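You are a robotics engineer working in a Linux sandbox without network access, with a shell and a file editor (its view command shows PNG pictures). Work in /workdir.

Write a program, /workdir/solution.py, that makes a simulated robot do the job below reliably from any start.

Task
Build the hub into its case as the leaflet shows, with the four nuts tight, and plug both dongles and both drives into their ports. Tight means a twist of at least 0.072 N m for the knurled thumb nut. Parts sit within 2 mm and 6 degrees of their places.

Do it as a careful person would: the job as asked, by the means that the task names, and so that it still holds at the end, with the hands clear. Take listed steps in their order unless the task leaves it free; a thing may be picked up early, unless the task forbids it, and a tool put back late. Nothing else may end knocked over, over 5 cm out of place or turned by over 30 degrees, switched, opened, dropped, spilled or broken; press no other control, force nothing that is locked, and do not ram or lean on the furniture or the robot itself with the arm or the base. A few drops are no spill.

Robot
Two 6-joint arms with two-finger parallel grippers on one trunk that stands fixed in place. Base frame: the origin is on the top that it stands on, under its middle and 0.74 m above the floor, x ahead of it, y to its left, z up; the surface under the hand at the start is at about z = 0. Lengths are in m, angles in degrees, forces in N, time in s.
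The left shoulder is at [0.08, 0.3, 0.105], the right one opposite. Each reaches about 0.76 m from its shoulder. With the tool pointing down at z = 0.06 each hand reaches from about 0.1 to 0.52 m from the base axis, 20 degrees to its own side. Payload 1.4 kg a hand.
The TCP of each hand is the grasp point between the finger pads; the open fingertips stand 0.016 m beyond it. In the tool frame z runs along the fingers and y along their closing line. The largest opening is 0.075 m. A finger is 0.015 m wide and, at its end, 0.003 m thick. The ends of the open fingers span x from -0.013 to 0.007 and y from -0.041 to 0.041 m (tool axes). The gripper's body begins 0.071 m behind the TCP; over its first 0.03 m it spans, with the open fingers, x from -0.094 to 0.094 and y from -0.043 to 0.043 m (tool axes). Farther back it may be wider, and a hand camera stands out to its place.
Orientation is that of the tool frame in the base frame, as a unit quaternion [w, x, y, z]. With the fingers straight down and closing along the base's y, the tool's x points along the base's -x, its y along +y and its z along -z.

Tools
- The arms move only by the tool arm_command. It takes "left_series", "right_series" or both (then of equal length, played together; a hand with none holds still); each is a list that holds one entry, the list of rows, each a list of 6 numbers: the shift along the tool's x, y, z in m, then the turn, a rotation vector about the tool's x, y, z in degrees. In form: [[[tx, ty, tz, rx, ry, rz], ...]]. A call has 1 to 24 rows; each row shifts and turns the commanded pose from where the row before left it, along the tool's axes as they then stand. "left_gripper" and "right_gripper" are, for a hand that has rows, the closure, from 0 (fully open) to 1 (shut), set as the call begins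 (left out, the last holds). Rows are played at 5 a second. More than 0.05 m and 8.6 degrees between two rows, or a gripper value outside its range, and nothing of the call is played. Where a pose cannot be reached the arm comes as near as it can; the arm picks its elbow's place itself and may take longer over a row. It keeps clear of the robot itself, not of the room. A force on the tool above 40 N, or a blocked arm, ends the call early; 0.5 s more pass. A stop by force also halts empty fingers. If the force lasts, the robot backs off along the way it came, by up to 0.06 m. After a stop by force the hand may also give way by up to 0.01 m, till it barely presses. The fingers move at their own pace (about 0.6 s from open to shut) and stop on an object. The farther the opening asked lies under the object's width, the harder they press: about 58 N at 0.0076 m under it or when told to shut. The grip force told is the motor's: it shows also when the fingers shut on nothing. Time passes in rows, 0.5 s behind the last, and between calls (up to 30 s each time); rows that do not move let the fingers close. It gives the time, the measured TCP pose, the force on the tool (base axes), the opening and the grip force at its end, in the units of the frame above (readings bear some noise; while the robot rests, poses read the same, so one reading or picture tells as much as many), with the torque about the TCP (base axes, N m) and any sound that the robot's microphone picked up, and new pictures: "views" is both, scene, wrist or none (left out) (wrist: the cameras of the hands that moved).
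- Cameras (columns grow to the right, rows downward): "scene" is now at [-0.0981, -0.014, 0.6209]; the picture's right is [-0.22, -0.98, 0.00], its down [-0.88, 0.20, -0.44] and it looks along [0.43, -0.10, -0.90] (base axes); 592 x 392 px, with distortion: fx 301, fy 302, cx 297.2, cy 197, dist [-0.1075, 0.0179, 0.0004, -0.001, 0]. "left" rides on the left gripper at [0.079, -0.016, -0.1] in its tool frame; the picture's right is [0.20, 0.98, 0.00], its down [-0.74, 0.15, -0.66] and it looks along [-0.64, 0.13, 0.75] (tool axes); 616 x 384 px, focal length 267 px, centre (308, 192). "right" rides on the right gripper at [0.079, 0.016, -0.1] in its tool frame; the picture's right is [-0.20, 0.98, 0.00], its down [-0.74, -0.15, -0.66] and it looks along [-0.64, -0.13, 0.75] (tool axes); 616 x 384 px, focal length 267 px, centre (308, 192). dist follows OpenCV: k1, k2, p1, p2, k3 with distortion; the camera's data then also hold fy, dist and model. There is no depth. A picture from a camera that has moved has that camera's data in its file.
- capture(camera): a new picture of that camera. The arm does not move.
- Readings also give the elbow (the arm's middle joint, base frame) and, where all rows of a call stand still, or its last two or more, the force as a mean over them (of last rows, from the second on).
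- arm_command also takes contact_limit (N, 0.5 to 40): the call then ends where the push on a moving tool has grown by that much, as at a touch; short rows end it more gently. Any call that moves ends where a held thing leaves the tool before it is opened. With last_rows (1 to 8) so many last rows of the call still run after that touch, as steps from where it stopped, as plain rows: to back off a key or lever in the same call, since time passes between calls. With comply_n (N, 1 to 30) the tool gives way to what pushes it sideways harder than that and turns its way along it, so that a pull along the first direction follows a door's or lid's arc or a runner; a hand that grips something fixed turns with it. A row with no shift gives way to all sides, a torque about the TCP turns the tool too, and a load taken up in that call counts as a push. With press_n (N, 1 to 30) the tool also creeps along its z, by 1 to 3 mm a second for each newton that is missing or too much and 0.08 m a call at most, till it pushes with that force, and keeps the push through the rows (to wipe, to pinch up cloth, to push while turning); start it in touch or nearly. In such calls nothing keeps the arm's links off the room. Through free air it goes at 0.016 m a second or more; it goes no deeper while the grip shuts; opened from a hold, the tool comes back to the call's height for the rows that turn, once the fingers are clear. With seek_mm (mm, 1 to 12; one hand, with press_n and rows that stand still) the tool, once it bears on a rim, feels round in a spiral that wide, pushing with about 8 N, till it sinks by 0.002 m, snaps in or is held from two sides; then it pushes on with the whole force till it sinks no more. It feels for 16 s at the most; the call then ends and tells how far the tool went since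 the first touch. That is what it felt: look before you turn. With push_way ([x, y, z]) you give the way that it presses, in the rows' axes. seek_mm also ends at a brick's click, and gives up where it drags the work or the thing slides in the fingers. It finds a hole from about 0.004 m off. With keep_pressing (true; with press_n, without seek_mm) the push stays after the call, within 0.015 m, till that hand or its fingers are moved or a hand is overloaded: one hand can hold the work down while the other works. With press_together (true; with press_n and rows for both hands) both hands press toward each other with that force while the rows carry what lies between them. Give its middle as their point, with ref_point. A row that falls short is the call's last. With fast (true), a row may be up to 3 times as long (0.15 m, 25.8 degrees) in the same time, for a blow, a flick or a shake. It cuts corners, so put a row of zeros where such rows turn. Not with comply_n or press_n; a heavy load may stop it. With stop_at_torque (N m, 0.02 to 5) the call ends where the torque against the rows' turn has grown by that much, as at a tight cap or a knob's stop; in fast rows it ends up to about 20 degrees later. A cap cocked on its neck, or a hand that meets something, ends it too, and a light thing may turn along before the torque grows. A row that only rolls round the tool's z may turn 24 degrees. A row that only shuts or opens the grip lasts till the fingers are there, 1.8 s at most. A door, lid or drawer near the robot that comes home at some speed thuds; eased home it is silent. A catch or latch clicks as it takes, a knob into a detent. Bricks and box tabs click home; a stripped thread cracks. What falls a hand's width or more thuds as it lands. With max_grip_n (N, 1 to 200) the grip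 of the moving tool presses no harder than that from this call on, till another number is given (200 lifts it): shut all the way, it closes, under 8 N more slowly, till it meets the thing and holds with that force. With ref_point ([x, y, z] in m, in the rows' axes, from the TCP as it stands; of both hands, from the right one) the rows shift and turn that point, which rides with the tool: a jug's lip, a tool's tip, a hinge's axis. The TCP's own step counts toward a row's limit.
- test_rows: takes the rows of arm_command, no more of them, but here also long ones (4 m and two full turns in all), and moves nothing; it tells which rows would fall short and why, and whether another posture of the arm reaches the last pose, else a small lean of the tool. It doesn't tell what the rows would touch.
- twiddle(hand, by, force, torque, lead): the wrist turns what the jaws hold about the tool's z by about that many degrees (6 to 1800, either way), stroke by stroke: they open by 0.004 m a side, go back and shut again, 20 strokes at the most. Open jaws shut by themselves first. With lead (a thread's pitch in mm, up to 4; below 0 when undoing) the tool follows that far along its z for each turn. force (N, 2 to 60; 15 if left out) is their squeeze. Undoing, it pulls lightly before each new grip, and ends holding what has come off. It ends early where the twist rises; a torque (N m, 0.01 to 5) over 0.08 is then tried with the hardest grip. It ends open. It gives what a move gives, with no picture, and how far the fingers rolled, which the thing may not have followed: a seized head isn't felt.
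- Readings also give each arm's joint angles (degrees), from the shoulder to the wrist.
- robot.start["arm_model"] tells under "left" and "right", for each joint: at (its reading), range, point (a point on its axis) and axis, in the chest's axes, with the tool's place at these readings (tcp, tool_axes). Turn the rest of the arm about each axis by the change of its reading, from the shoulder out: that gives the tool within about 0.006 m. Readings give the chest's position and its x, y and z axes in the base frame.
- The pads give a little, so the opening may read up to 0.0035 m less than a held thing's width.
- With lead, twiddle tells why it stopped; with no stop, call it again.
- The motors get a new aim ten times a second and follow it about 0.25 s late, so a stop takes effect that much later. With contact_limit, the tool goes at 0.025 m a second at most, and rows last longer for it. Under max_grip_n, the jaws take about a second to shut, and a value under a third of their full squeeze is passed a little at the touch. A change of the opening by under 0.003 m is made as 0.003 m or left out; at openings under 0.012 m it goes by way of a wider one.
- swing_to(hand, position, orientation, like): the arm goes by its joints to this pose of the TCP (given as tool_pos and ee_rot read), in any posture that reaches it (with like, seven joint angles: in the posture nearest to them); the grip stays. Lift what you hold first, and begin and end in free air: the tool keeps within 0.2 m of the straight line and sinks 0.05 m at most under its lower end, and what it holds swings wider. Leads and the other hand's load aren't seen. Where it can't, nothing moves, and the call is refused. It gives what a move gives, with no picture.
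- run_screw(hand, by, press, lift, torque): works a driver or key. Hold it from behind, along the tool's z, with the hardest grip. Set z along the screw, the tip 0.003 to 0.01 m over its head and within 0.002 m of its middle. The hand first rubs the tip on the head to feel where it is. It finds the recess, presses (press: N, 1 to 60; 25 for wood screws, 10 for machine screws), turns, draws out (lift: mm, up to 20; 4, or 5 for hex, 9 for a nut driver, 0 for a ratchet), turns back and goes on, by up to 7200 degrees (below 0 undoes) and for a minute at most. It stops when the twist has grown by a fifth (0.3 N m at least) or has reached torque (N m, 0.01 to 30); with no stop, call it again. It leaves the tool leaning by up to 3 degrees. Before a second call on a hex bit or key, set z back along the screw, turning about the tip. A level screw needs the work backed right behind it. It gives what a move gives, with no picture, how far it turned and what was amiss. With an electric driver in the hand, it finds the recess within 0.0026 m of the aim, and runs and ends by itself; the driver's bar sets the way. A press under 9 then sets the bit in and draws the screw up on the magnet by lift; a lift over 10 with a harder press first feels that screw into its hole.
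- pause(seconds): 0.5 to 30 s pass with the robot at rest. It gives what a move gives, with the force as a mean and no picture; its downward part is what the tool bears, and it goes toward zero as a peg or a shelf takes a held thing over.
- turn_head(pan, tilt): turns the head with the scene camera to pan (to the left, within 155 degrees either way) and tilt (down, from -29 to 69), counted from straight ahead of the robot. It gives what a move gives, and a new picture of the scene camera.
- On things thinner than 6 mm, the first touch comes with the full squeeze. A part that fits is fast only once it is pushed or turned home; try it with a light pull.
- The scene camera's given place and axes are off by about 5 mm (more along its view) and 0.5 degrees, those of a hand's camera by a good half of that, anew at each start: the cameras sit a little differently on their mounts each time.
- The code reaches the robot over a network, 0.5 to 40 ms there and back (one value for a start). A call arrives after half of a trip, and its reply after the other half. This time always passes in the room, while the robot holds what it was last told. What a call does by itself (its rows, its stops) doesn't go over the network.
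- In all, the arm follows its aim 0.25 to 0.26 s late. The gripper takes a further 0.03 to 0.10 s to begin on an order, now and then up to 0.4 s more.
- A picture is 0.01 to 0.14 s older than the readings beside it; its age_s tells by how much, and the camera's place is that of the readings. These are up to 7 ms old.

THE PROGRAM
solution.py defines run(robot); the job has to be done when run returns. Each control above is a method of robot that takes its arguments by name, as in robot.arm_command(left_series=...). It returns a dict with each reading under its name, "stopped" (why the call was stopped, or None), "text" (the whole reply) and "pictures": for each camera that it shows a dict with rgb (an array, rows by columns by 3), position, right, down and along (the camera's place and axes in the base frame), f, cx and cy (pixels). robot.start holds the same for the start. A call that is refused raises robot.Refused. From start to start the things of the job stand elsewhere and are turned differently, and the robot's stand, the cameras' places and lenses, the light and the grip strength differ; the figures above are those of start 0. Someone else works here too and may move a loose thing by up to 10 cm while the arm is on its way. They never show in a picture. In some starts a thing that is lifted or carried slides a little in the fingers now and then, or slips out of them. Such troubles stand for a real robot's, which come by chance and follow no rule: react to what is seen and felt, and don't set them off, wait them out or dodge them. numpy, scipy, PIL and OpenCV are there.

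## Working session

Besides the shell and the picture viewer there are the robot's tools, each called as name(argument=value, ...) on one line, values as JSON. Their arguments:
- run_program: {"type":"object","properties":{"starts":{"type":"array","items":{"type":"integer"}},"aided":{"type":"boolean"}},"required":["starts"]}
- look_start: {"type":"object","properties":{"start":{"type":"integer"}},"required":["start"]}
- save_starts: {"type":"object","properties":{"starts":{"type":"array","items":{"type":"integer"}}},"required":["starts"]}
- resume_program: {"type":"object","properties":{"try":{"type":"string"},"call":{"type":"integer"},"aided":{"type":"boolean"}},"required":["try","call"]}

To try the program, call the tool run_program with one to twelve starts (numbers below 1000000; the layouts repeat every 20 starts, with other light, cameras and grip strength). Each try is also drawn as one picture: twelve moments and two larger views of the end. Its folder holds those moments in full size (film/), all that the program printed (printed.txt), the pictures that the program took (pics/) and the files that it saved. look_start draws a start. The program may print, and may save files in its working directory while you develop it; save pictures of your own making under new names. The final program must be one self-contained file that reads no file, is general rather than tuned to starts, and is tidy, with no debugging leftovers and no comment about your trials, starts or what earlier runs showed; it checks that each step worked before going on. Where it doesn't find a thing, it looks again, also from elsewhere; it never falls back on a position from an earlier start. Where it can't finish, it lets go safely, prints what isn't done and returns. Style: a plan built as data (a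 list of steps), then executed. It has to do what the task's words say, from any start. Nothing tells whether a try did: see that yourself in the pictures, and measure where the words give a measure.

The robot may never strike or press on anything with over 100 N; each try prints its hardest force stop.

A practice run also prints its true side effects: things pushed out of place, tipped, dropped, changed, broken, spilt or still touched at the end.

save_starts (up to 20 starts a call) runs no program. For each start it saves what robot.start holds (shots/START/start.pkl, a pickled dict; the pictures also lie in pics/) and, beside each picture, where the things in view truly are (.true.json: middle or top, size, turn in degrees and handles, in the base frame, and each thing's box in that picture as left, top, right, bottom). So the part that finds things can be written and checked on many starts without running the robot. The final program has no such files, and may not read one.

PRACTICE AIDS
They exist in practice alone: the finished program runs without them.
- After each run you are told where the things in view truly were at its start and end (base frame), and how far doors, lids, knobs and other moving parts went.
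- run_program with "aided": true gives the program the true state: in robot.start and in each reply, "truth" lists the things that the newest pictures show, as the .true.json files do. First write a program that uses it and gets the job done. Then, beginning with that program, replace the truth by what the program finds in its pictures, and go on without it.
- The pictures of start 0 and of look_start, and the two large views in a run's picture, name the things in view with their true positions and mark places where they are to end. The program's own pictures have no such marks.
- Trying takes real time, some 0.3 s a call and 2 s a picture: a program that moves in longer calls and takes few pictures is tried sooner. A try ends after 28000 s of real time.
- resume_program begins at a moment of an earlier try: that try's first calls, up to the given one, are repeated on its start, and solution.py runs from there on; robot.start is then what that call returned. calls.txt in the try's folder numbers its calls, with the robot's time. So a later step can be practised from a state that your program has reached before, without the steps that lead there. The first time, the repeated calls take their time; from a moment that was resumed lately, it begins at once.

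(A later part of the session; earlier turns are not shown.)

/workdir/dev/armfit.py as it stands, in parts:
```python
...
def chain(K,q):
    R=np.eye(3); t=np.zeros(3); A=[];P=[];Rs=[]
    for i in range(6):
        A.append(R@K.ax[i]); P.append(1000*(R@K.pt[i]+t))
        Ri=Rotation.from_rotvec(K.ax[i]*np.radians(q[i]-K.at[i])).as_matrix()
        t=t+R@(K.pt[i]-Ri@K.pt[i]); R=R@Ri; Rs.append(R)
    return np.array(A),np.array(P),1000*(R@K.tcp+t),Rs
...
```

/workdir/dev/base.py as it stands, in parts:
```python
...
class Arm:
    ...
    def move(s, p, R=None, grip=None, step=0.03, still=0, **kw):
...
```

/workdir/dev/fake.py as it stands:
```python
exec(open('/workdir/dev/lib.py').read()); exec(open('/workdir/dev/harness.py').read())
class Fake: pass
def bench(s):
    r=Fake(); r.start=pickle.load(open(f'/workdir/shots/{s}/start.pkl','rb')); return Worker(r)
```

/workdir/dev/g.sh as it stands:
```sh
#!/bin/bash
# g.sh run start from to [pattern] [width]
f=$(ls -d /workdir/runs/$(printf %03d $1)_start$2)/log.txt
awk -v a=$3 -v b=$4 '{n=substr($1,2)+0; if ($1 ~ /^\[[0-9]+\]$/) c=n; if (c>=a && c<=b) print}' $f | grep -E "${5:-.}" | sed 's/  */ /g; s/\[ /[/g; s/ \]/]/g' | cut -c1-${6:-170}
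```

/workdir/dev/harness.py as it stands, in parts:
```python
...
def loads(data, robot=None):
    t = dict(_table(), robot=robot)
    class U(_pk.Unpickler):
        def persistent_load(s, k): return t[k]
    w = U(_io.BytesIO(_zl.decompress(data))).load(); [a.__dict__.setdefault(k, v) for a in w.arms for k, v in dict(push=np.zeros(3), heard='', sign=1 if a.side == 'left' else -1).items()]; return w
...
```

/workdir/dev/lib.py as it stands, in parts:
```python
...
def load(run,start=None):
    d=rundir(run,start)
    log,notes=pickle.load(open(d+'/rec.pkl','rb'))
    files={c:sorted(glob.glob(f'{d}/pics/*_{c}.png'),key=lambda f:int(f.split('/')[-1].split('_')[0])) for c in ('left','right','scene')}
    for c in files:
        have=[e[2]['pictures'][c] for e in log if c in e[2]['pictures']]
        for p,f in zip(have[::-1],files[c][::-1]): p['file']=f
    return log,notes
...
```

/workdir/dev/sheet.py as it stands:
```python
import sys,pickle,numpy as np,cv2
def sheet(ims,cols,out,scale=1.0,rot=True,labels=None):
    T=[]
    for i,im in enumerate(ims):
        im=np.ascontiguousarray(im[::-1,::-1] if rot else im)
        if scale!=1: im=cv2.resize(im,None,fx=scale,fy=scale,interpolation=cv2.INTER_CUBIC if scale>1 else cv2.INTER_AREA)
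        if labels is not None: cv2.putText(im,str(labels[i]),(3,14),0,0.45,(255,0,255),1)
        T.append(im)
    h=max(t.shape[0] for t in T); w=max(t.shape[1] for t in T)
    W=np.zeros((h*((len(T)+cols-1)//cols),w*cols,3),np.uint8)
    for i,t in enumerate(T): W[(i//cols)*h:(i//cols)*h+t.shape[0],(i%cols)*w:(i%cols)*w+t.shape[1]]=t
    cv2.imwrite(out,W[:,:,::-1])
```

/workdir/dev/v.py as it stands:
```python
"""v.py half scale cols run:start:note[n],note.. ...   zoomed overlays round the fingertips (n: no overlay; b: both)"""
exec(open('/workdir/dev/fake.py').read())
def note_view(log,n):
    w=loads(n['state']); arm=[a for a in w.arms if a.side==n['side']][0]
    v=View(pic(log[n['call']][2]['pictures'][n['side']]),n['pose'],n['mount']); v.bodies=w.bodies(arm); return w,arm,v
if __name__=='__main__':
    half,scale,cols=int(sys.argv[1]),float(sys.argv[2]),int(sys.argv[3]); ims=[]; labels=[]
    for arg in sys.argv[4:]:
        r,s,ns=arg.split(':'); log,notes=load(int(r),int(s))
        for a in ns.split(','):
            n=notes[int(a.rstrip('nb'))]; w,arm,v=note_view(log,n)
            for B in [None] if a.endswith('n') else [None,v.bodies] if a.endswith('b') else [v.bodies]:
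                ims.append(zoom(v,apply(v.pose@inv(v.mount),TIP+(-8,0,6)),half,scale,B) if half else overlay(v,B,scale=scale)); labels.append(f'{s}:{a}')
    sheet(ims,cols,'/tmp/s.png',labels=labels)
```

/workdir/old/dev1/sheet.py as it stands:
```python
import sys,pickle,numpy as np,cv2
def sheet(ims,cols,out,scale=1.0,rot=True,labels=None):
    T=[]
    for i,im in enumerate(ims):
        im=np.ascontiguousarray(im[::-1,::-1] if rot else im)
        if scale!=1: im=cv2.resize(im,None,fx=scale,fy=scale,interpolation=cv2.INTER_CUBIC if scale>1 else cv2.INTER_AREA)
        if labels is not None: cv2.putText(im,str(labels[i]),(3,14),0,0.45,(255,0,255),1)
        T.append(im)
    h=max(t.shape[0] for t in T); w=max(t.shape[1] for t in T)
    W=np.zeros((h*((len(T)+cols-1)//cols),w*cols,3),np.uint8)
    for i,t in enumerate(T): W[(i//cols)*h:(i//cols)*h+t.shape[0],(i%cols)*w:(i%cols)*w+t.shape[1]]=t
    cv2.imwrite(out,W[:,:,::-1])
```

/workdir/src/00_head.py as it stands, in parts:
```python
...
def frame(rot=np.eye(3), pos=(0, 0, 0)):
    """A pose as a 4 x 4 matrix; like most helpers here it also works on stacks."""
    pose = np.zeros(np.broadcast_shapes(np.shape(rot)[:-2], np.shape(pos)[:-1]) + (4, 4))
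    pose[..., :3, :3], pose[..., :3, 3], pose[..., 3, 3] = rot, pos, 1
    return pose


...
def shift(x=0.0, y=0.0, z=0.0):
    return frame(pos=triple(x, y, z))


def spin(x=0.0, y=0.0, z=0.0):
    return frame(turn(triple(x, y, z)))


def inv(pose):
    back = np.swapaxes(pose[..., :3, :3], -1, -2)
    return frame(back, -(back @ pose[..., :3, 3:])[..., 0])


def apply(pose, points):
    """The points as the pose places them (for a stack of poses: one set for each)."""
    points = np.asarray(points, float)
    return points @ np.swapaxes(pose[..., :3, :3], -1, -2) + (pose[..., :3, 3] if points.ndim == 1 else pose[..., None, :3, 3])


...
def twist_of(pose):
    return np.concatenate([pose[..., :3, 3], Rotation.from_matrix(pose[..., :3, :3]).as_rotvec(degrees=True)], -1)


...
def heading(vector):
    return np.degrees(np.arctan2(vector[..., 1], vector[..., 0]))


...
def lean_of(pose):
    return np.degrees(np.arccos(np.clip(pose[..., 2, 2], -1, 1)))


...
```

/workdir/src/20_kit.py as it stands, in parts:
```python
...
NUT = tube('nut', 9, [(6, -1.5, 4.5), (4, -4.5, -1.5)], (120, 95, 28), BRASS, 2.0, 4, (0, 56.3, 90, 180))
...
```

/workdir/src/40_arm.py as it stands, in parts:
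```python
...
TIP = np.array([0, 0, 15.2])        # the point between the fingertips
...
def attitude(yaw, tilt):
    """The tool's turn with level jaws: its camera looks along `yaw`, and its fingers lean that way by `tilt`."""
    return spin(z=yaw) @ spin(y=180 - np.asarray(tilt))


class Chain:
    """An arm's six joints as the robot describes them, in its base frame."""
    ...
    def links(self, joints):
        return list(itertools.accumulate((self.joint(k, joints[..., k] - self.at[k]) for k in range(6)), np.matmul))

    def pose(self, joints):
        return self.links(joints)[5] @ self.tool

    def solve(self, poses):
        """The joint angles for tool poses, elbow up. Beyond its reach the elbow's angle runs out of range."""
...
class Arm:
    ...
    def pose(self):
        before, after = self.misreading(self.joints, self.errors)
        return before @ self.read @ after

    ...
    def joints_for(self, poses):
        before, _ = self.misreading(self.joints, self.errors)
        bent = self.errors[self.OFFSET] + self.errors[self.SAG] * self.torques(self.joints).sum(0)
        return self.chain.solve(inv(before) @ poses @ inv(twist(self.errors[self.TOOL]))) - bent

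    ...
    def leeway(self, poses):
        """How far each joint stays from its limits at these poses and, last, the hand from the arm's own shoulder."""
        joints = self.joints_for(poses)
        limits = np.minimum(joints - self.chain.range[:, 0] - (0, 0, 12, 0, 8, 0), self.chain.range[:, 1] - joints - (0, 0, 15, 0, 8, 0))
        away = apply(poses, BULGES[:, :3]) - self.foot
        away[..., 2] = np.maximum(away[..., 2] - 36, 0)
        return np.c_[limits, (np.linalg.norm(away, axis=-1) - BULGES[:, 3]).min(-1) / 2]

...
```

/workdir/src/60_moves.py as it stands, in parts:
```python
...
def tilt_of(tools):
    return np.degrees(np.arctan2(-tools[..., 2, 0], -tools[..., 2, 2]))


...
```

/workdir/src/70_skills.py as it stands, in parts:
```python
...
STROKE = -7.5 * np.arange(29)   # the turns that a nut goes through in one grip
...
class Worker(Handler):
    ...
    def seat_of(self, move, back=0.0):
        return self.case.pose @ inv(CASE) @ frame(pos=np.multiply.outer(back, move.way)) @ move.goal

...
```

View /tmp/s.png

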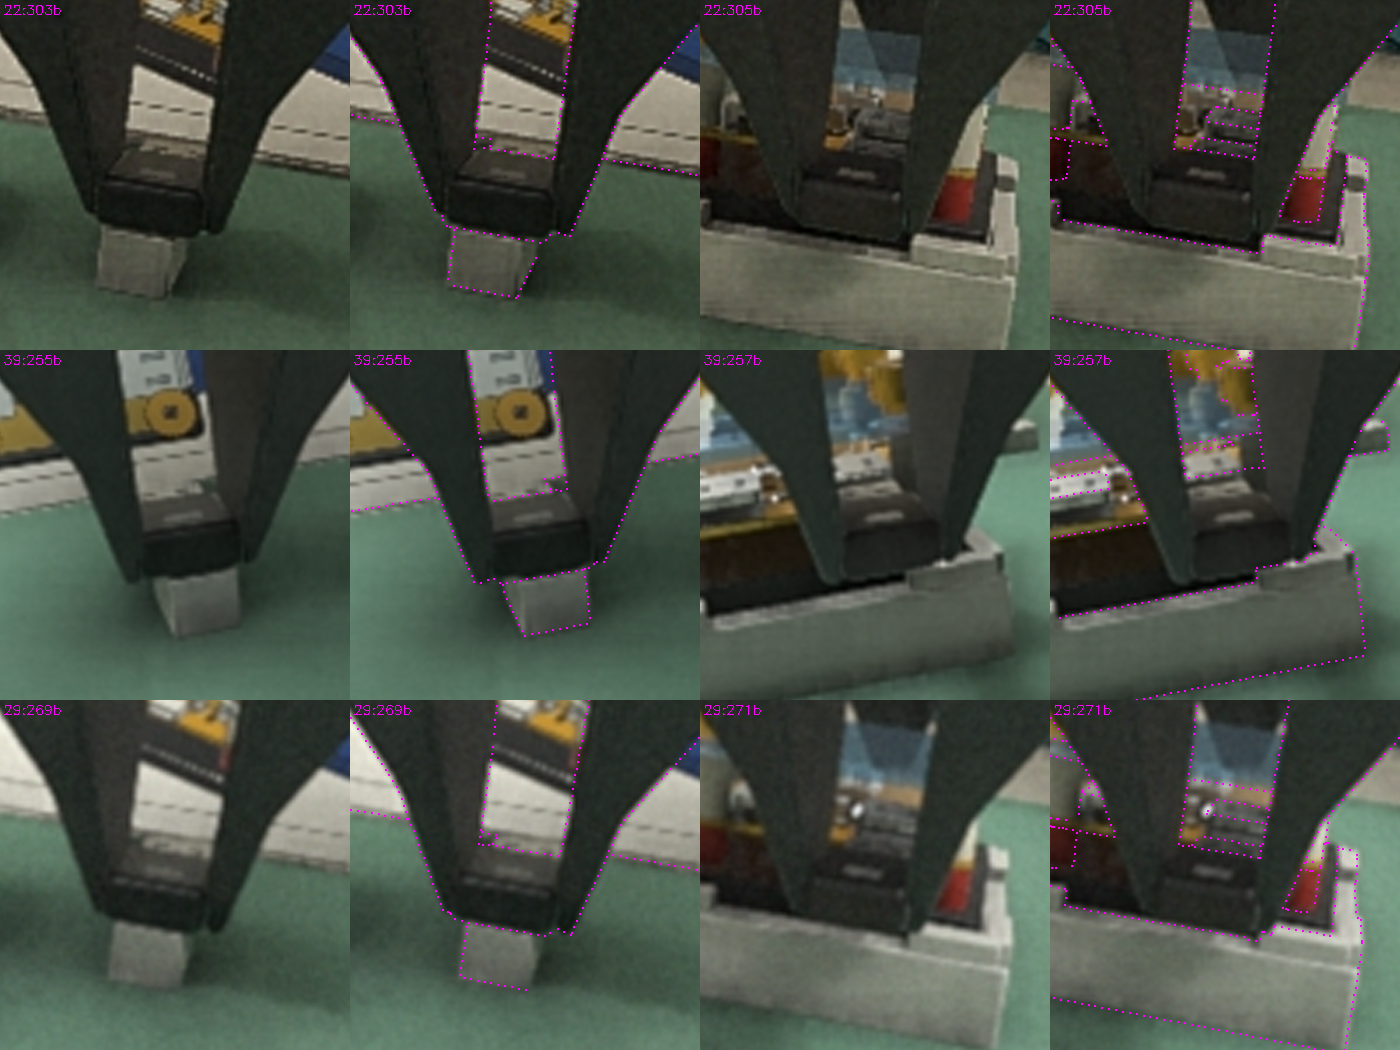

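```bash
cd /workdir && cat > dev/tr.py <<'EOF'
"""tr.py run start from to : truth of the held part beside the estimate, at each look"""
exec(open('/workdir/dev/v.py').read().split("if __name__")[0])
NAMES={'nut':'knurled thumb nut','dongle':'short dongle','red drive':'long drive','blue drive':'long drive','hub':'soldered hub','cover':'case cover'}
def truths(log,call):
    T=log[call][2].get('truth') or []
    for c in range(call,-1,-1):
        b=[t for t in log[c][2].get('truth') or [] if 'board' in t['name']]
        if b: break
    return [dict(t,c=1000*(np.array(t['centre'])-np.array(b[0]['centre'])*(1,1,0))) for t in T if 'centre' in t], b[0]
if __name__=='__main__':
    log,notes=load(int(sys.argv[1]),int(sys.argv[2]))
    for k,n in enumerate(notes):
        if int(sys.argv[3])<=n['call']<=int(sys.argv[4]) and n['tag']=='load':
            w=loads(n['state']); arm=[a for a in w.arms if a.side==n['side']][0]; P=n['pose']@inv(n['mount'])@arm.load.pose; kind=arm.load.kind
            mid=apply(P,((kind.front+4)/2,0,0) if kind.front else (0,0,0)); T,b=truths(log,n['call'])
            t=min((t for t in T if t['name']==NAMES.get(kind.name,kind.name)),key=lambda t:np.linalg.norm(t['c']-mid),default=None)
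            print(n['call'],k,kind.name,'est',mid,'lean %.1f'%lean_of(P),'| true-est',t and (t['c']-mid),t and (t.get('tilt'),t.get('yaw',t.get('turn'))),'board',b['centre'][:2])
EOF
export OMP_NUM_THREADS=1; python dev/tr.py 29 22 1073 1300; python dev/tr.py 29 29 1020 1050;  python dev/tr.py 29 39 945 1014; python - <<'EOF'
exec(open('/workdir/dev/lib.py').read())
log,notes=load(29,22)
print([t for t in log[1088][2]['truth'] if 'dongle' in t['name']][0])
EOF
```

```text
1081 303 dongle est [ 77.44 109.5   22.4 ] lean 0.5 | true-est [0.56 0.5  0.6 ] (90, -89.0) board [0.321, -0.055]
1088 305 dongle est [-20.78  49.69  43.13] lean 0.4 | true-est [-0.22 -0.69 -0.13] (90, 179.0) board [0.321, -0.055]
1101 307 dongle est [-21.95  44.39  41.75] lean 0.4 | true-est [-0.05 -0.39  0.25] (89, 179.0) board [0.321, -0.055]
1112 309 dongle est [-20.93  43.63  43.18] lean 0.4 | true-est [-1.07 -0.63 -1.18] (89, -180.0) board [0.321, -0.055]
1124 311 dongle est [-20.09  44.57  45.23] lean 0.2 | true-est [ 0.09 -1.57 -0.23] (90, -179.0) board [0.321, -0.055]
1134 313 dongle est [-21.37  45.08  43.45] lean 0.3 | true-est [-0.63 -2.08 -0.45] (90, -180.0) board [0.321, -0.055]
1143 315 dongle est [-22.7   45.02  43.01] lean 0.4 | true-est [-0.3  -2.02 -0.01] (90, -180.0) board [0.321, -0.055]
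1152 317 dongle est [-21.34  47.41  43.95] lean 16.7 | true-est [-0.66 -5.41  0.05] (90, -180.0) board [0.321, -0.055]
1187 325 dongle est [  78.64 -111.68   22.55] lean 0.3 | true-est [ 0.36 -5.32  0.45] (90, -90.0) board [0.321, -0.055]
1194 327 dongle est [  1.36 -49.62  44.53] lean 1.0 | true-est [ 0.64 -5.38 -0.53] (90, 1.0) board [0.321, -0.055]
1221 333 red drive est [  66.59 -157.35   22.39] lean 0.2 | true-est [-0.59 -5.65  0.61] (90, -90.0) board [0.321, -0.055]
1224 335 red drive est [-81.54  61.77  26.4 ] lean 1.0 | true-est [-0.46 -5.77  0.6 ] (89, -60.0) board [0.321, -0.055]
1241 339 red drive est [-81.62  59.12  13.48] lean 0.4 | true-est [-0.38 -5.12  0.52] (90, -60.0) board [0.321, -0.055]
1249 341 red drive est [ 3.62 61.53 43.35] lean 0.4 | true-est [ 0.38 -4.53 -0.35] (90, 180.0) board [0.321, -0.055]
1275 347 blue drive est [ 66.42 153.97  22.46] lean 0.3 | true-est [0.58 0.03 0.54] (90, -89.0) board [0.321, -0.061]
1283 349 blue drive est [-21.88 -61.83  43.63] lean 0.9 | true-est [-0.12 -1.17  0.37] (89, 0.0) board [0.321, -0.061]
1028 269 dongle est [ 77.7 110.2  22.3] lean 0.8 | true-est [ 0.3 -0.2  0.7] (90, -89.0) board [0.371, -0.055]
1035 271 dongle est [-20.83  51.23  42.55] lean 0.4 | true-est [-0.17 -0.23  0.45] (90, 179.0) board [0.371, -0.055]
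954 245 dongle est [ 77.63 109.87  22.39] lean 0.5 | true-est [1.37 0.13 0.61] (90, -90.0) board [0.371, 0.095]
961 247 dongle est [-20.7   50.02  43.69] lean 0.6 | true-est [-0.3  -0.02  0.31] (90, 179.0) board [0.371, 0.095]
993 255 dongle est [  77.22 -109.37   22.51] lean 0.3 | true-est [ 1.78 -0.63  0.49] (89, -92.0) board [0.371, 0.095]
1000 257 dongle est [  1.21 -51.13  47.99] lean 11.0 | true-est [-0.21  1.13 -3.99] (89, -1.0) board [0.371, 0.095]
{'name': 'short dongle', 'centre': [0.3, -0.006, 0.043], 'size': [0.015, 0.007, 0.032], 'yaw': 179.0, 'tilt': 90, 'foot_top_z': [0.039, 0.047]}
```

```bash
cd /workdir && for s in 21 24 25 28; do echo == $s; dev/g.sh 29 $s 800 1330 "STEP 1[4-7]|pushed|approached" 130| awk '/STEP 14/{f=1} f' | grep -v "STEP" | sed 's/trim.*//; s/^\[[0-9]*\] //' | paste - -; done
```

```text
== 21
approached [-0.51 -2.13 0.49] 	pushed [2.56 2.62 3.38 4.1 8.98] [9. -1.55 0.23 -0.31 -0.58 0.42] snap
approached [0.71 -0.4 -0.46] 	pushed [2.73 3.31 4.71 5.06 10.07] [10.07 -0.81 0.23 0.11 -0.3 0.26] snap
approached [-0.66 -0.82 -0.18] 	pushed [3.15 2.58 2.55 6.89 11.14] [11.1 -0.68 -0.08 -0.35 -0.82 0.14] snap
approached [-0.14 -1.06 -0.24] 	pushed [2.53 3.62 4.51 5.23 10.1] [10.08 -0.01 -0.92 -0.13 -0.48 0.07] snap
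== 24
approached [-0.25 -0.28 -0.09] 	pushed [3.03 3.17 4.38 5.13 10.12] [10.13 -1.09 -0.78 -0.3 -0.19 -0.47] snap
approached [0.65 0.06 -0.55] 	pushed [2.45 2.43 3.48 3.72 8.79] [8.78 0.81 -0.5 0.42 0.12 -0.08] snap
approached [-0.01 0.51 -0.01] 	pushed [4.94 5.54 6.69 7.26 12.71] [12.68 -0.56 -0.12 -0.24 -0.68 -0.48] snap
approached [0.24 0.5 -0.09] 	pushed [0.6 0.15 -0.24 -0.66] [-0.6 3. 0.02 0.6 2.09 -0.13] 
approached [0.54 -0.42 0.05] 	pushed [1.25 0.26 -0. -0.26] [-0.21 3.6 -0.33 0.67 2.02 -0.28] 
approached [0.39 -0.24 1.29] 	pushed [3.02 3.49 4.3 4.64 9.16] [9.15 1.75 -0.26 0.18 0.16 0.01] snap
== 25
approached [0.23 -1. -0.14] 	pushed [1.76 2.74 3.37 4.27 9.33] [9.36 -2.13 1.15 -0.51 0.13 -0.54] snap
approached [0.02 -0.06 0.05] 	pushed [2.73 3.1 4.73 5.04 9.96] [9.95 0.7 -0.11 0.03 -0.2 0.3] snap
approached [-0.06 -0.24 0.26] 	pushed [2.38 2.7 4.14 4.87 9.] [9.01 -1.23 -0.6 -0.74 0.2 -0.41] snap
approached [0.78 -0.07 0.65] 	pushed [2.16 2.74 4.1 4.83 9.6] [9.59 1.74 -0.49 0.7 -0.18 0.09] snap
== 28
approached [0.37 -0.81 0.] 	pushed [2.95 3.1 3.83 4.76 9.97] [9.98 -1.14 0.42 -0.36 -0.64 -0.1] snap
approached [0.68 -0.84 -1.03] 	pushed [0.2 0.4 0.28 0.17] [0.24 -2.55 0.25 0.45 1.61 -1.52] 
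approached [0.68 0.38 -0.16] 	pushed [2.1 2.98 4.5 5.19 10.08] [10.08 -0.51 0. 0.13 -0.06 -0.29] snap
approached [0.04 0.03 -0.38] 	pushed [2.37 2.85 3.59 3.73 8.17] [8.18 -0.56 0.04 -0.02 0.26 0.09] snap
approached [0.08 -0.07 0.29] 	pushed [0.95 1.13 0.93 0.84] [0.94 2.19 -0.26 0.81 1.81 -0.22] 
approached [0.29 -0.54 -0.] 	pushed [3.31 4.14 5.16 5.99 10.3] [10.29 0.47 -1.11 0.43 -0.37 -0.31] snap
```

```bash
cd /workdir && OMP_NUM_THREADS=1 python dev/v.py 36 5 4 29:22:307b,311b,313b,315b; dev/g.sh 29 22 1125 1156 "approached|look" 150
```

```text
[1126] approached [-0.16 0.06 -0.38] trim [-0.38 -2.07 -1.07]
[1134] look left note 312 placed share 0.77 n 522 [0.34 0.15 -1.03 0.04 0.11 0.04] [-0.09 -0.9 0. 0. 0. -0.06]
[1135] approached [-0.33 -0.31 0.22] trim [-0.38 -2.07 -1.07]
[1143] look left note 314 placed share 0.77 n 528 [0.08 -0.05 -0.99 -0.04 0.05 -0.01] [-0.12 -0.83 0. 0. 0. 0.17]
[1144] approached [0.03 0.08 -0.07] trim [-0.38 -2.07 -1.07]
[1152] look left note 316 placed share 0.78 n 519 [0.14 0.02 -1.34 -0.01 0.03 0.01] [-0.11 -1.1 0. 0. 0. -0.08]
[1155] approached [0.14 1.13 0.35] trim [-1.77 -2.07 -2.52]
```

View /tmp/s.png

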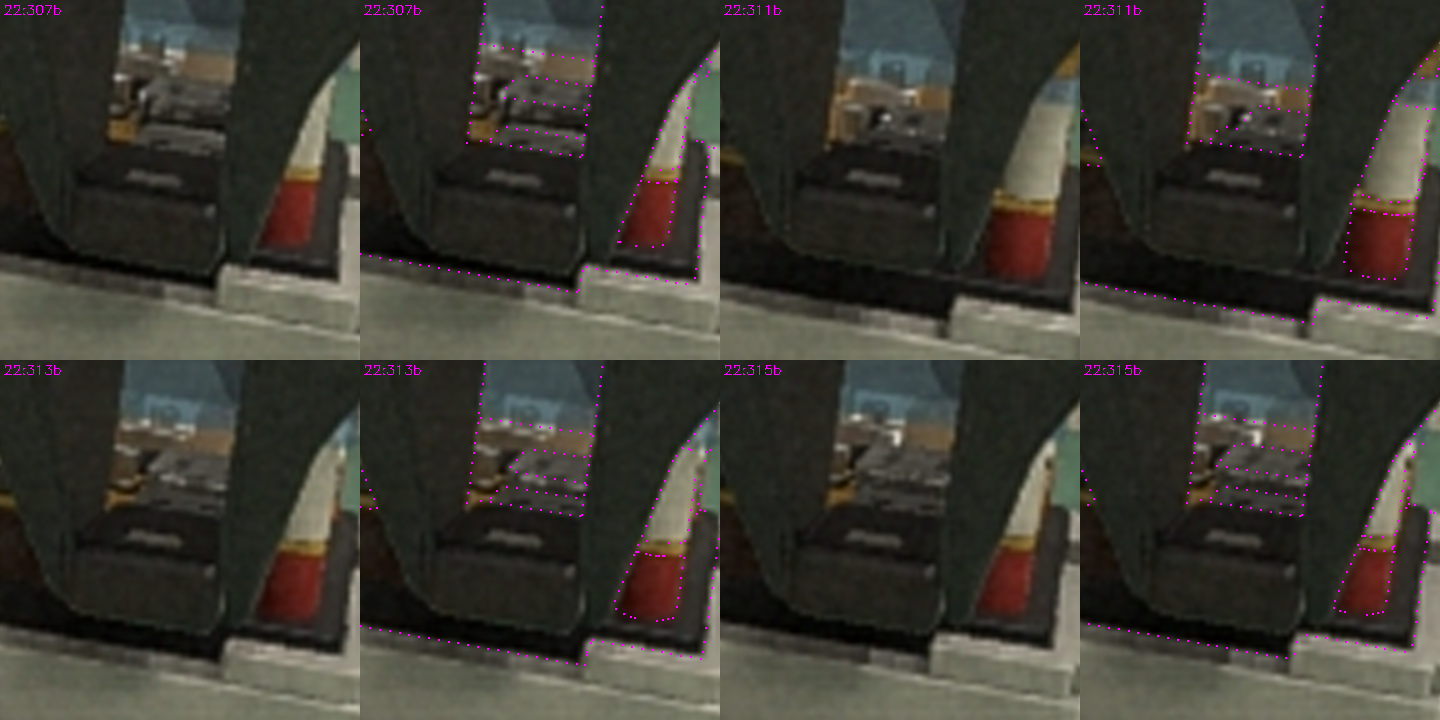

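```bash
cd /workdir && cat > /tmp/a.py <<'EOF'
exec(open('/workdir/dev/tr.py').read().split("if __name__")[0])
for s in map(int,sys.argv[2:]):
    log,notes=load(int(sys.argv[1]),s); prev=None; n_=0
    for k,n in enumerate(notes):
        if n['tag']!='load': continue
        w=loads(n['state']); arm=[a for a in w.arms if a.side==n['side']][0]; P=n['pose']@inv(n['mount'])@arm.load.pose; kind=arm.load.kind
        before=loads(notes[k-1]['state']); a0=[a for a in before.arms if a.side==n['side']][0]; ch=twist_of(arm.load.pose@inv(a0.load.pose)); dp=(arm.load.pose-a0.load.pose)[:3,3]
        mid=apply(P,((kind.front+4)/2,0,0) if kind.front else (0,0,0)); T,b=truths(log,n['call'])
        t=min((t for t in T if t['name']==NAMES.get(kind.name,kind.name)),key=lambda t:np.linalg.norm(t['c']-mid),default=None); n_+=1
        if t is None or np.linalg.norm(t['c']-mid)>25: continue
        tl=t.get('tilt',0); tl=abs(tl-90) if kind.front else tl; e=t['c']-mid; el=lean_of(P); el=min(el,180-el) if kind.flips else el
        if abs(ch[4])>2.5 or np.linalg.norm(dp)>1.5 or abs(tl-el)>3 or abs(e[2])>1.6:
            print(s,n['call'],k,kind.name,'z %.0f'%mid[2],'moved',dp[[0,2]],'%.1f'%ch[4],'lean est %.0f true %d'%(el,tl),'err',e)
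    print(s,'loads',n_)
EOF
OMP_NUM_THREADS=1 python /tmp/a.py 29 21 22 23 24 25 28 29 31 39 | sed 's/  */ /g'
```

```text
Traceback (most recent call last):
  File "/tmp/a.py", line 1, in <module>
    exec(open('/workdir/dev/tr.py').read().split("if __name__")[0])
    ~~~~^^^^^^^^^^^^^^^^^^^^^^^^^^^^^^^^^^^^^^^^^^^^^^^^^^^^^^^^^^^
  File "<string>", line 2
    exec(open('/workdir/dev/v.py').read().split("
                                                ^
SyntaxError: unterminated string literal (detected at line 2)
```

```bash
cd /workdir && sed -i 's/.split("if __name__")\[0\]/.rsplit("\\nif __"+"name__",1)[0]/' dev/tr.py dev/crops.py /tmp/a.py && OMP_NUM_THREADS=1 python /tmp/a.py 29 21 22 23 24 25 28 29 31 39 | sed 's/  */ /g'
```

```text
21 160 58 short spacer z 19 moved [ 0.07 -1.81] 0.5 lean est 0 true 0 err [-0.89 -0.41 0.02]
21 206 74 hub z 25 moved [-1.79 -0.54] 0.7 lean est 1 true 1 err [-0.54 0.21 3.34]
21 210 76 hub z 69 moved [-0.01 0.11] -0.3 lean est 1 true 1 err [-0.39 -0.44 2.7 ]
21 258 95 long spacer z 16 moved [-1.14 -1.36] -0.0 lean est 0 true 0 err [-1.11 -0.59 0.73]
21 288 108 long spacer z 6 moved [ 2.05 -0.83] 0.5 lean est 0 true 1 err [-2.31 -1.65 -0.02]
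21 321 120 long spacer z 66 moved [0.66 0.42] 0.2 lean est 1 true 9 err [ 0.37 0.18 -0.8 ]
21 321 121 long spacer z 66 moved [0.26 0.01] 0.0 lean est 1 true 9 err [ 0.63 0.18 -0.75]
21 323 123 long spacer z 71 moved [-0.01 -0.04] 0.1 lean est 0 true 10 err [ 0.97 -0.46 -0.98]
21 642 191 nut z 15 moved [-0.64 2.87] -0.1 lean est 0 true 0 err [-0.02 -0.21 0.23]
21 804 229 nut z 6 moved [-1.95 6.52] -2.0 lean est 90 true 90 err [-0.42 -0.52 0.02]
21 1074 291 red drive z 22 moved [-2.69 0.7 ] 0.5 lean est 1 true 1 err [-2.73 1.14 1.58]
21 loads 62
22 205 73 hub z 25 moved [-1.46 -0.17] 0.1 lean est 0 true 2 err [ 0.13 -0.37 3.02]
22 209 75 hub z 65 moved [ 0.02 -0.25] 0.0 lean est 0 true 2 err [-0.02 -0.29 3.09]
22 250 89 long spacer z 6 moved [-1.04 1.25] 0.2 lean est 0 true 0 err [-1.63 1.98 -0.08]
22 306 110 long spacer z 6 moved [3.43 3.76] 0.3 lean est 2 true 1 err [-6.29 0.39 0.01]
22 316 115 long spacer z 66 moved [ 0.82 -1.73] 0.1 lean est 1 true 1 err [-0.18 -0.04 -0.63]
22 1152 317 dongle z 44 moved [2.93 0.28] -16.9 lean est 17 true 0 err [-0.66 -5.41 0.05]
22 loads 66
23 141 52 short spacer z 19 moved [-1.45 -1.26] 0.1 lean est 0 true 0 err [-1.12 -0.63 0.96]
23 163 60 short spacer z 19 moved [-1.38 -0.88] -0.2 lean est 0 true 1 err [-1.32 0.42 -0. ]
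23 186 68 short spacer z 19 moved [-1.64 -1.84] -0.6 lean est 0 true 3 err [-1.02 0.1 0.99]
23 244 89 hub z 25 moved [ 0.51 -1.24] -0.3 lean est 1 true 0 err [-0.17 -0.11 3.3 ]
23 248 91 hub z 64 moved [ 0.03 -0.07] 0.1 lean est 1 true 1 err [-0.1 -0.59 3.53]
23 290 105 long spacer z 6 moved [ 1.88 -1.79] 0.0 lean est 0 true 0 err [-1.72 -1.83 -0.08]
23 294 107 long spacer z 73 moved [-0.22 -0.09] -0.1 lean est 0 true 0 err [ 0.2 1.53 -1.85]
23 300 109 long spacer z 67 moved [-0.12 -0.09] 0.0 lean est 1 true 1 err [-0.03 1.77 -2.37]
23 300 110 long spacer z 66 moved [-1. 1.79] 0.1 lean est 1 true 1 err [-0.05 0.46 -0.79]
23 320 118 long spacer z 16 moved [ 0.15 -1.81] 0.1 lean est 1 true 0 err [-0.72 0.55 -0.26]
23 350 131 long spacer z 16 moved [-0.11 -2.25] 0.1 lean est 0 true 0 err [-0.39 0.37 -0.25]
23 565 190 nut z 15 moved [-0.7 1.47] 0.2 lean est 0 true 0 err [-0.04 -0.73 0.23]
23 loads 47
24 172 63 short spacer z 19 moved [ 1.13 -1.29] 0.2 lean est 0 true 1 err [-1.21 0.12 0.01]
24 195 71 short spacer z 19 moved [-1.6 -0.73] -0.1 lean est 0 true 1 err [-1.05 0.4 0.97]
24 216 79 hub z 25 moved [-0.18 0.52] 1.2 lean est 1 true 1 err [ 0. -0.04 3.26]
24 220 81 hub z 69 moved [-0.06 0.04] 0.1 lean est 0 true 1 err [-0.15 -0.38 2.79]
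24 239 89 long spacer z 16 moved [ 0.13 -1.47] -4.0 lean est 4 true 0 err [-0.57 -0.3 -0.25]
24 243 91 long spacer z 73 moved [0.1 0.09] 0.0 lean est 0 true 4 err [ 0.26 -1.12 -0.35]
24 284 105 long spacer z 6 moved [-2.11 0.97] -0.4 lean est 0 true 0 err [-0.09 -0.37 -0.03]
24 1083 293 dongle z 23 moved [-1.53 -0.2 ] -0.2 lean est 1 true 0 err [-0.46 -0.13 0.41]
24 1123 303 red drive z 23 moved [-1.85 -0.17] -0.4 lean est 0 true 0 err [-0.44 1.25 0.37]
24 1177 317 blue drive z 13 moved [-1.18 0.96] 0.3 lean est 1 true 0 err [-0.17 -0.65 0.52]
24 loads 44
25 120 42 short spacer z 19 moved [-0.51 -1.54] -0.3 lean est 0 true 1 err [-0.82 0.62 -0.01]
25 192 66 short spacer z 19 moved [ 0.13 -1.65] 0.1 lean est 1 true 1 err [-0.95 -0.55 0.01]
25 215 74 hub z 25 moved [-0.34 0.1 ] 1.0 lean est 1 true 1 err [-0.41 -0.66 3.24]
25 219 76 hub z 69 moved [ 0.05 -0.03] -0.3 lean est 0 true 1 err [-0.08 -0.47 2.84]
25 235 82 long spacer z 6 moved [ 1.78 -1.74] 0.3 lean est 0 true 0 err [-2.09 -1.1 -0.02]
25 245 86 long spacer z 67 moved [-0.11 -0.01] -0.1 lean est 1 true 1 err [ 0. -1.76 -2.33]
25 245 87 long spacer z 66 moved [-0.87 1.73] -0.0 lean est 1 true 1 err [-0.04 -0.59 -0.79]
25 301 108 long spacer z 16 moved [-2.64 -0.55] -0.0 lean est 0 true 2 err [-0.65 -0.21 -0.3 ]
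25 327 121 long spacer z 16 moved [ 0.61 -1.86] -0.5 lean est 0 true 0 err [-0.71 0.23 -0.24]
25 872 251 nut z 16 moved [-1.61 -0.21] -0.2 lean est 90 true 93 err [-0. -0.25 -0.2 ]
25 876 253 nut z 28 moved [0. 0.] 0.0 lean est 14 true 17 err [-1.26 -0.37 -0.4 ]
25 1063 291 dongle z 23 moved [-1.31 0.33] -4.9 lean est 4 true 0 err [ 0.29 -0.85 0.89]
25 1070 293 dongle z 46 moved [-0.93 -0.36] 6.3 lean est 6 true 5 err [ 0.46 -0.98 0.09]
25 1104 303 red drive z 22 moved [0.89 2.17] 0.2 lean est 0 true 0 err [0.03 0.77 0.56]
25 loads 69
28 164 58 short spacer z 19 moved [ 0.48 -1.69] 0.2 lean est 0 true 0 err [-0.4 -0.05 0.01]
28 209 74 hub z 25 moved [-0.81 0.15] 0.7 lean est 1 true 0 err [-0.7 0.08 3.28]
28 213 76 hub z 67 moved [0.1 0.07] 0.1 lean est 1 true 1 err [-0.21 -0.29 2.79]
28 228 82 long spacer z 16 moved [ 0.17 -1.69] 0.2 lean est 0 true 0 err [-0.29 0.11 -0.21]
28 289 113 long spacer z 6 moved [-2.07 0.89] 0.0 lean est 0 true 0 err [-0.72 0.06 -0.05]
28 313 121 long spacer z 16 moved [ 0.01 -1.59] 0.4 lean est 0 true 1 err [-0.79 -0.25 -0.27]
28 820 232 nut z 15 moved [2. 0.04] 0.4 lean est 0 true 0 err [-0.08 0.32 -0.74]
28 loads 55
29 168 59 short spacer z 19 moved [-2.67 -1.19] 0.6 lean est 0 true 1 err [-1.89 -1.49 -0.07]
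29 196 72 short spacer z 19 moved [ 0.81 -1.59] 0.0 lean est 0 true 0 err [-0.84 -0.61 0.03]
29 224 80 hub z 25 moved [-3.37 0.82] 0.8 lean est 0 true 1 err [-1.61 -0.13 3.89]
29 228 82 hub z 68 moved [ 0.22 -0.36] -0.4 lean est 1 true 1 err [-1.06 -0.18 4.06]
29 235 84 hub z 66 moved [ 0.21 -0.26] 0.0 lean est 1 true 1 err [-0.84 0.27 3.76]
29 242 86 hub z 64 moved [ 0.15 -0.18] 0.0 lean est 1 true 1 err [-1.22 -0.31 3.13]
29 296 107 long spacer z 6 moved [-0.59 -3.49] 0.3 lean est 1 true 0 err [-2.68 2.34 -0.09]
29 300 109 long spacer z 75 moved [-0.16 -0.14] 0.1 lean est 1 true 1 err [ 0.08 0.89 -2.54]
29 318 115 long spacer z 6 moved [1.61 1.19] -0.1 lean est 0 true 1 err [ 1.07 -2.13 -0.02]
29 362 131 cover z 26 moved [-1.77 -0.8 ] 0.0 lean est 0 true 1 err [-0.37 0.15 0.47]
29 382 139 nut z 15 moved [-1.07 -1.23] 0.2 lean est 0 true 0 err [-0.02 -0. 0.23]
29 1028 269 dongle z 22 moved [ 0.92 -1.47] 0.4 lean est 1 true 0 err [ 0.3 -0.2 0.7]
29 loads 50
31 196 74 hub z 25 moved [-1.12 0.52] -0.1 lean est 0 true 2 err [ 0.36 -1.55 3.34]
31 200 76 hub z 64 moved [-0.05 0.11] -0.4 lean est 0 true 2 err [-0.51 -1.34 3.66]
31 207 78 hub z 64 moved [-0.11 0.16] 0.0 lean est 0 true 2 err [-0.37 -1.46 3.99]
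31 224 84 long spacer z 16 moved [-1.39 -0.68] 0.2 lean est 0 true 0 err [-0.23 0.05 -0.26]
31 loads 18
39 158 55 short spacer z 19 moved [-0.16 -1.81] 0.4 lean est 0 true 1 err [-0.26 0.16 -0.01]
39 180 63 short spacer z 19 moved [-0.5 -1.76] 0.2 lean est 0 true 0 err [-0.81 0.11 -0.02]
39 203 71 hub z 25 moved [-1.88 -0.46] 1.1 lean est 1 true 1 err [-0.59 0.02 3.08]
39 207 73 hub z 68 moved [ 0.12 -0.16] -0.3 lean est 0 true 1 err [-0.53 0.29 2.92]
39 267 95 long spacer z 16 moved [-1.5 -1.84] -0.2 lean est 0 true 0 err [ 0.03 -0.8 -0.27]
39 288 103 long spacer z 16 moved [-0.91 -2.7 ] -2.5 lean est 3 true 2 err [-0.55 -0.23 -0.24]
39 780 207 nut z 6 moved [ 5.16 -1.65] 0.3 lean est 90 true 90 err [0.41 0.41 0.1 ]
39 1000 257 dongle z 48 moved [-1.27 -1.26] -11.3 lean est 11 true 1 err [-0.21 1.13 -3.99]
39 loads 40
```

```bash
cd /workdir && dev/g.sh 29 31 255 283 "!|pick|TROUBLE|grip" 260 | head -8; dev/g.sh 29 33 60 83 "!|TROUBLE|look" 260 | tail -5; echo; for s in 22 24; do dev/g.sh 29 $s 350 1100 "tight|STEP|blocked|pecked" 150 | awk '/STEP 10/{f=1} /STEP 14/{f=0} f' | sed 's/tight \([^ ]*\) \([^ ]*\) \[.*\] /tight \1 \2 /' | cut -c1-70; done;  dev/g.sh 29 24 600 900 "\] nut |   nut " 150 | head -50 | cut -d' ' -f3- | paste - - - -
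```

```text
[256] grip 14.0 14.0 0.0
[259] pick long spacer left [-154.2 -123.66 6.05] lean 0.0 yaw,tilt [-0. 34.] -> [13.4 -23.4 47.1] [-90. 34.] merit -9.16
[262] ! arm_command None ['left hand out of reach, approached as far as the arm can: row 19 (row 19: the arm would meet the other arm; short by 0.008 m and 0.0 degrees)']
[262] TROUBLE in fly : the left arm did not get through
[264] pick long spacer left [-154.2 -123.66 6.05] lean 0.0 yaw,tilt [-0. 34.] -> [13.4 -23.4 47.1] [-90. 34.] merit -13.51
[265] ! arm_command None ['left hand out of reach, approached as far as the arm can: row 3 (row 3: the arm would meet the other arm; short by 0.011 m and 1.0 degrees)']
[265] TROUBLE in fly : the left arm did not get through
[267] pick long spacer left [-154.2 -123.66 6.05] lean 0.0 yaw,tilt [180. -30.] -> [13.4 -23.4 47.1] [45. -30.] merit -13.61
[74] look left note 23 placed share 0.85 n 304 [0.22 0.51 -0.04 0.15 0.05 0.03] [0. 0. 0. 0. 0. 0.]
[76] look left note 24 placed share 0.85 n 303 [0.07 -0.27 -1.17 0.16 0.33 -0.07] [0. 0. 0. 0. 0. 0.]
[79] look left note 25 placed share 0.72 n 486 [-0.76 1. 1.25 0.09 -0.04 -0.3] [-0.25 -0.15 0. 0. 0. 0.]
[80] ! arm_command None ['left hand out of reach, approached as far as the arm can: row 16 (row 16: the arm would meet the other arm; short by 0.003 m and 4.0 degrees)']
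[80] TROUBLE in fly : the left arm did not get through

0.3 0.59 [-0.21 0.03 -0.11]	0.3 0.47 [-0.21 0. -0.32]	2.07 0.68 [-0.13 -0. 2.22]	1.98 0.64 [-0.13 0.05 2.19]
1.9 0.7 [-0.08 -0.04 2.22]	1.82 0.59 [-0.14 0.03 1.92]	1.73 0.6 [-0.12 0.02 1.94]	1.65 0.61 [-0.13 0. 1.86]
1.57 0.7 [-0.16 -0.02 1.74]	1.48 0.71 [-0.14 -0.02 1.63]	1.4 0.67 [-0.13 -0.02 1.59]	1.32 0.68 [-0.16 -0.01 1.47]
1.23 0.74 [-0.13 -0.03 1.4]	1.15 0.64 [-0.15 -0.01 1.32]	1.07 0.63 [-0.17 -0.01 1.15]	0.98 0.67 [-0.14 -0. 1.16]
0.9 0.67 [-0.11 0. 1.04]	0.82 0.58 [-0.15 0.01 1.03]	0.73 0.68 [-0.13 -0.03 0.87]	0.65 0.62 [-0.09 -0.03 0.81]
0.57 0.64 [-0.12 -0.02 0.77]	0.48 0.63 [-0.15 0.01 0.69]	0.4 0.66 [-0.15 0.01 0.64]	0.32 0.65 [-0.14 -0.02 0.58]
0.3 0.73 [-0.14 -0.03 0.44]	0.3 0.66 [-0.16 -0.02 0.33]	0.3 0.65 [-0.19 -0.01 0.3]	0.3 0.64 [-0.17 0.01 0.28]
0.3 0.63 [-0.13 -0.03 0.27]	0.3 0.61 [-0.12 -0.05 0.07]	0.3 0.68 [-0.08 -0.02 -0.07]	0.3 0.67 [-0.22 -0.03 -0.1]
```

```bash
cd /workdir && for s in 22 24; do dev/g.sh 29 $s 300 1100 "tight|STEP 1[0-3]|pick nut" 150 | sed 's/tight \([^ ]*\) \([^ ]*\) \[.*\] /tight \1 \2 /' | cut -c1-125; done; cat > /tmp/a.py <<'EOF'
exec(open('/workdir/dev/v.py').read().rsplit("\nif __"+"name__",1)[0])
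log,notes=load(29,24)
n=[n for n in notes if n['call']>680][0]; w=loads(n['state']); move=w.threaded; arm=move.arm
hold = attitude(heading(-move.grasp[:3, 0]), 0) @ shift(z=NUT.depth - TIP[2])
poses = w.seat_of(move, 1) @ spin(z=STROKE[::2]) @ hold
print(arm.side, arm.foot, arm.chain.range.T); print(np.c_[arm.joints_for(poses)[:,5],arm.leeway(poses)].round(0))
EOF
OMP_NUM_THREADS=1 python /tmp/a.py
```

```text
[348] STEP 10 screw nut [-23.4 -23.4 29.1]
[348] pick nut right [48.94 6.02 14.75] lean 0.0 yaw,tilt [30. 0.] -> [-33.4 -23.4 60.6] [150. 0.] merit -4.03
[479] tight 0.25 0.08 63
[483] STEP 11 screw nut [-23.4 23.4 29.1]
[483] pick nut right [141.92 -108.77 14.75] lean 0.0 yaw,tilt [60. 0.] -> [-33.4 23.4 60.6] [150. 0.] merit -5.09
[645] tight 0.25 0.07 63
[649] STEP 12 screw nut [23.4 -23.4 29.1]
[649] pick nut right [116.93 86.73 14.75] lean 0.0 yaw,tilt [-75. 0.] -> [13.4 -23.4 60.6] [135. 0.] merit -6.62
[793] tight 0.37 0.08 65
[797] STEP 13 screw nut [23.4 23.4 29.1]
[797] pick nut left [117.85 215.53 14.75] lean 0.0 yaw,tilt [-15. 0.] -> [13.4 23.4 60.6] [60. 0.] merit -6.44
[932] TROUBLE in screw : the nut does not get tight
[932] RETRY the nut does not get tight
[1041] TROUBLE in screw : the nut does not get tight
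[1041] RETRY the nut does not get tight
[1069] tight 0.21 0.09 64
[340] STEP 10 screw nut [-23.4 -23.4 29.1]
[340] pick nut left [-30.57 207.72 14.75] lean 0.0 yaw,tilt [-15. 0.] -> [-33.4 -23.4 60.6] [60. 0.] merit -4.35
[480] tight 0.2 0.09 64
[484] STEP 11 screw nut [-23.4 23.4 29.1]
[484] pick nut left [118.86 203.93 14.75] lean 0.0 yaw,tilt [45. 0.] -> [-33.4 23.4 60.6] [60. 0.] merit -5.21
[622] tight 0.28 0.09 65
[626] STEP 12 screw nut [23.4 -23.4 29.1]
[626] pick nut left [45.46 -8.12 14.75] lean 0.0 yaw,tilt [30. 0.] -> [13.4 -23.4 60.6] [60. 0.] merit -6.93
[758] TROUBLE in screw : the nut does not get tight
[758] RETRY the nut does not get tight
[870] TROUBLE in screw : the nut does not get tight
[870] RETRY the nut does not get tight
[886] tight 0.21 0.09 62
[890] STEP 13 screw nut [23.4 23.4 29.1]
[890] pick nut left [13.68 -84.19 14.75] lean 0.0 yaw,tilt [60. 0.] -> [13.4 23.4 60.6] [75. 0.] merit -6.18
[1036] tight 0.29 0.1 65
left [-301.75  249.62   64.1 ] [[-148.  -88.    2.  -88.    2. -118.]
 [ 173.  118.  175.   88.  178.  118.]]
[[  94.  138.   82.   54.   11.   79.   24.  132.]
 [  79.  138.   79.   49.    9.   79.   39.  138.]
 [  64.  138.   75.   43.    7.   79.   54.  142.]
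 [  50.  137.   72.   38.    4.   79.   68.  143.]
 [  36.  136.   69.   32.    2.   79.   82.  136.]
 [  22.  135.   67.   28.    0.   79.   96.  131.]
 [   8.  133.   65.   25.   -1.   79.  110.  129.]
 [  -5.  132.   65.   25.   -2.   79.  113.  128.]
 [ -19.  131.   66.   27.   -1.   79.   99.  130.]
 [ -33.  129.   68.   31.    1.   79.   85.  134.]
 [ -46.  128.   71.   36.    3.   79.   72.  139.]
 [ -61.  127.   74.   41.    6.   79.   57.  144.]
 [ -75.  127.   77.   47.    8.   79.   43.  140.]
 [ -90.  127.   81.   52.   10.   79.   28.  135.]
 [-105.  127.   84.   57.   12.   79.   13.  127.]]
```

```bash
cd /workdir && cat > /tmp/a.py <<'EOF'
exec(open('/workdir/dev/lib.py').read())
def P(r,side):
    w,x,y,z=r[f'{side}_ee_rot']; return frame(Rotation.from_quat([x,y,z,w]).as_matrix(),1000*np.array(r[f'{side}_tool_pos']))
def seg(p,a,b):
    t=np.clip((p-a)@(b-a)/((b-a)@(b-a)),0,1); return np.linalg.norm(p-a-t[...,None]*(b-a),axis=-1)
for run,s in ((29,29),(29,31),(29,33)):
    log,_=load(run,s); seen=0
    for i,(name,k,r) in enumerate(log):
        if any('other arm' in str(v) for kk,v in r.items() if kk!='text') or any('other arm' in kk for kk in r):
            seen+=1
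            if seen>3: continue
            L,R=P(r,'left'),P(r,'right'); ch=Chain(log[0][2],'right'); j=ch.solve(R); links=ch.links(j); pts=np.array([apply(l,p) for l,p in zip(links,ch.points)])
            body=apply(L,np.array([(0,0,0),(-60,0,-60),(0,0,-90),(80,0,-100),(-90,0,-90),(0,0,-185)],float))
            print(s,i,'left tcp',L[:3,3].round(),'yaw %.0f tilt %.0f'%(heading(-L[:3,0]),tilt_of(L)),'elbow',np.round(r['left_elbow'],2))
            print('     right chain',pts[[0,1,2,3]].round().tolist(),R[:3,3].round())
            for nm,a,b in (('column',pts[0]*(1,1,0),pts[0]+(0,0,40)),('upper',pts[1],pts[2]),('fore',pts[2],pts[3]),('hand',pts[3],R[:3,3])): print('     ',nm,seg(body,a,b).round(),end='')
            print()
EOF
OMP_NUM_THREADS=1 python /tmp/a.py
```

```text
29 1104 left tcp [ 217. -170.  125.] yaw -171 tilt -32 elbow [0.08 0.08 0.27]
     right chain [[60.0, -300.0, 64.0], [79.0, -307.0, 105.0], [14.0, -284.0, 360.0], [243.0, -365.0, 427.0]] [ 295. -381.  189.]
      column [205. 149. 196. 267. 132. 228.]      upper [195. 141. 172. 230. 123. 148.]      fore [320. 269. 242. 242. 243. 170.]      hand [234. 262. 241. 223. 284. 254.]
29 1221 left tcp [ 222. -195.  119.] yaw -178 tilt -31 elbow [0.08 0.07 0.26]
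     right chain [[60.0, -300.0, 64.0], [79.0, -307.0, 105.0], [13.0, -283.0, 360.0], [242.0, -365.0, 427.0]] [ 295. -381.  189.]
      column [194. 138. 185. 256. 124. 220.]      upper [182. 131. 162. 221. 115. 142.]      fore [316. 268. 238. 231. 244. 166.]      hand [211. 248. 221. 194. 275. 238.]
31 262 left tcp [ 140. -169.   65.] yaw -4 tilt 33 elbow [0.07 0.09 0.28]
     right chain [[60.0, -300.0, 64.0], [79.0, -307.0, 105.0], [0.0, -277.0, 355.0], [226.0, -363.0, 429.0]] [ 298. -386.  196.]
      column [153. 167. 140. 143. 187. 178.]      upper [156. 159. 137. 152. 168. 126.]      fore [340. 278. 258. 275. 249. 179.]      hand [299. 261. 305. 368. 245. 318.]
31 265 left tcp [ 137. -171.   87.] yaw -3 tilt 33 elbow [0.07 0.08 0.28]
     right chain [[60.0, -300.0, 64.0], [79.0, -307.0, 105.0], [0.0, -277.0, 355.0], [226.0, -363.0, 428.0]] [ 298. -386.  196.]
      column [150. 171. 145. 143. 195. 192.]      upper [149. 158. 133. 146. 167. 122.]      fore [320. 259. 238. 255. 231. 162.]      hand [290. 255. 299. 362. 240. 313.]
31 268 left tcp [ 137. -170.   96.] yaw -13 tilt 34 elbow [0.07 0.08 0.28]
     right chain [[60.0, -300.0, 64.0], [79.0, -307.0, 105.0], [0.0, -277.0, 355.0], [226.0, -363.0, 428.0]] [ 298. -386.  196.]
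      column [151. 170. 152. 158. 194. 203.]      upper [149. 154. 136. 158. 160. 127.]      fore [312. 248. 232. 255. 218. 160.]      hand [287. 250. 300. 369. 232. 317.]
33 80 left tcp [ 172. -237.   67.] yaw -98 tilt 24 elbow [0.09 0.07 0.26]
     right chain [[60.0, -300.0, 64.0], [79.0, -307.0, 105.0], [15.0, -284.0, 360.0], [244.0, -366.0, 425.0]] [ 298. -393.  189.]
      column [129. 107. 145. 206. 116. 204.]      upper [122.  90. 134. 202.  84. 161.]      fore [331. 249. 264. 320. 207. 211.]      hand [235. 197. 243. 309. 186. 266.]
```

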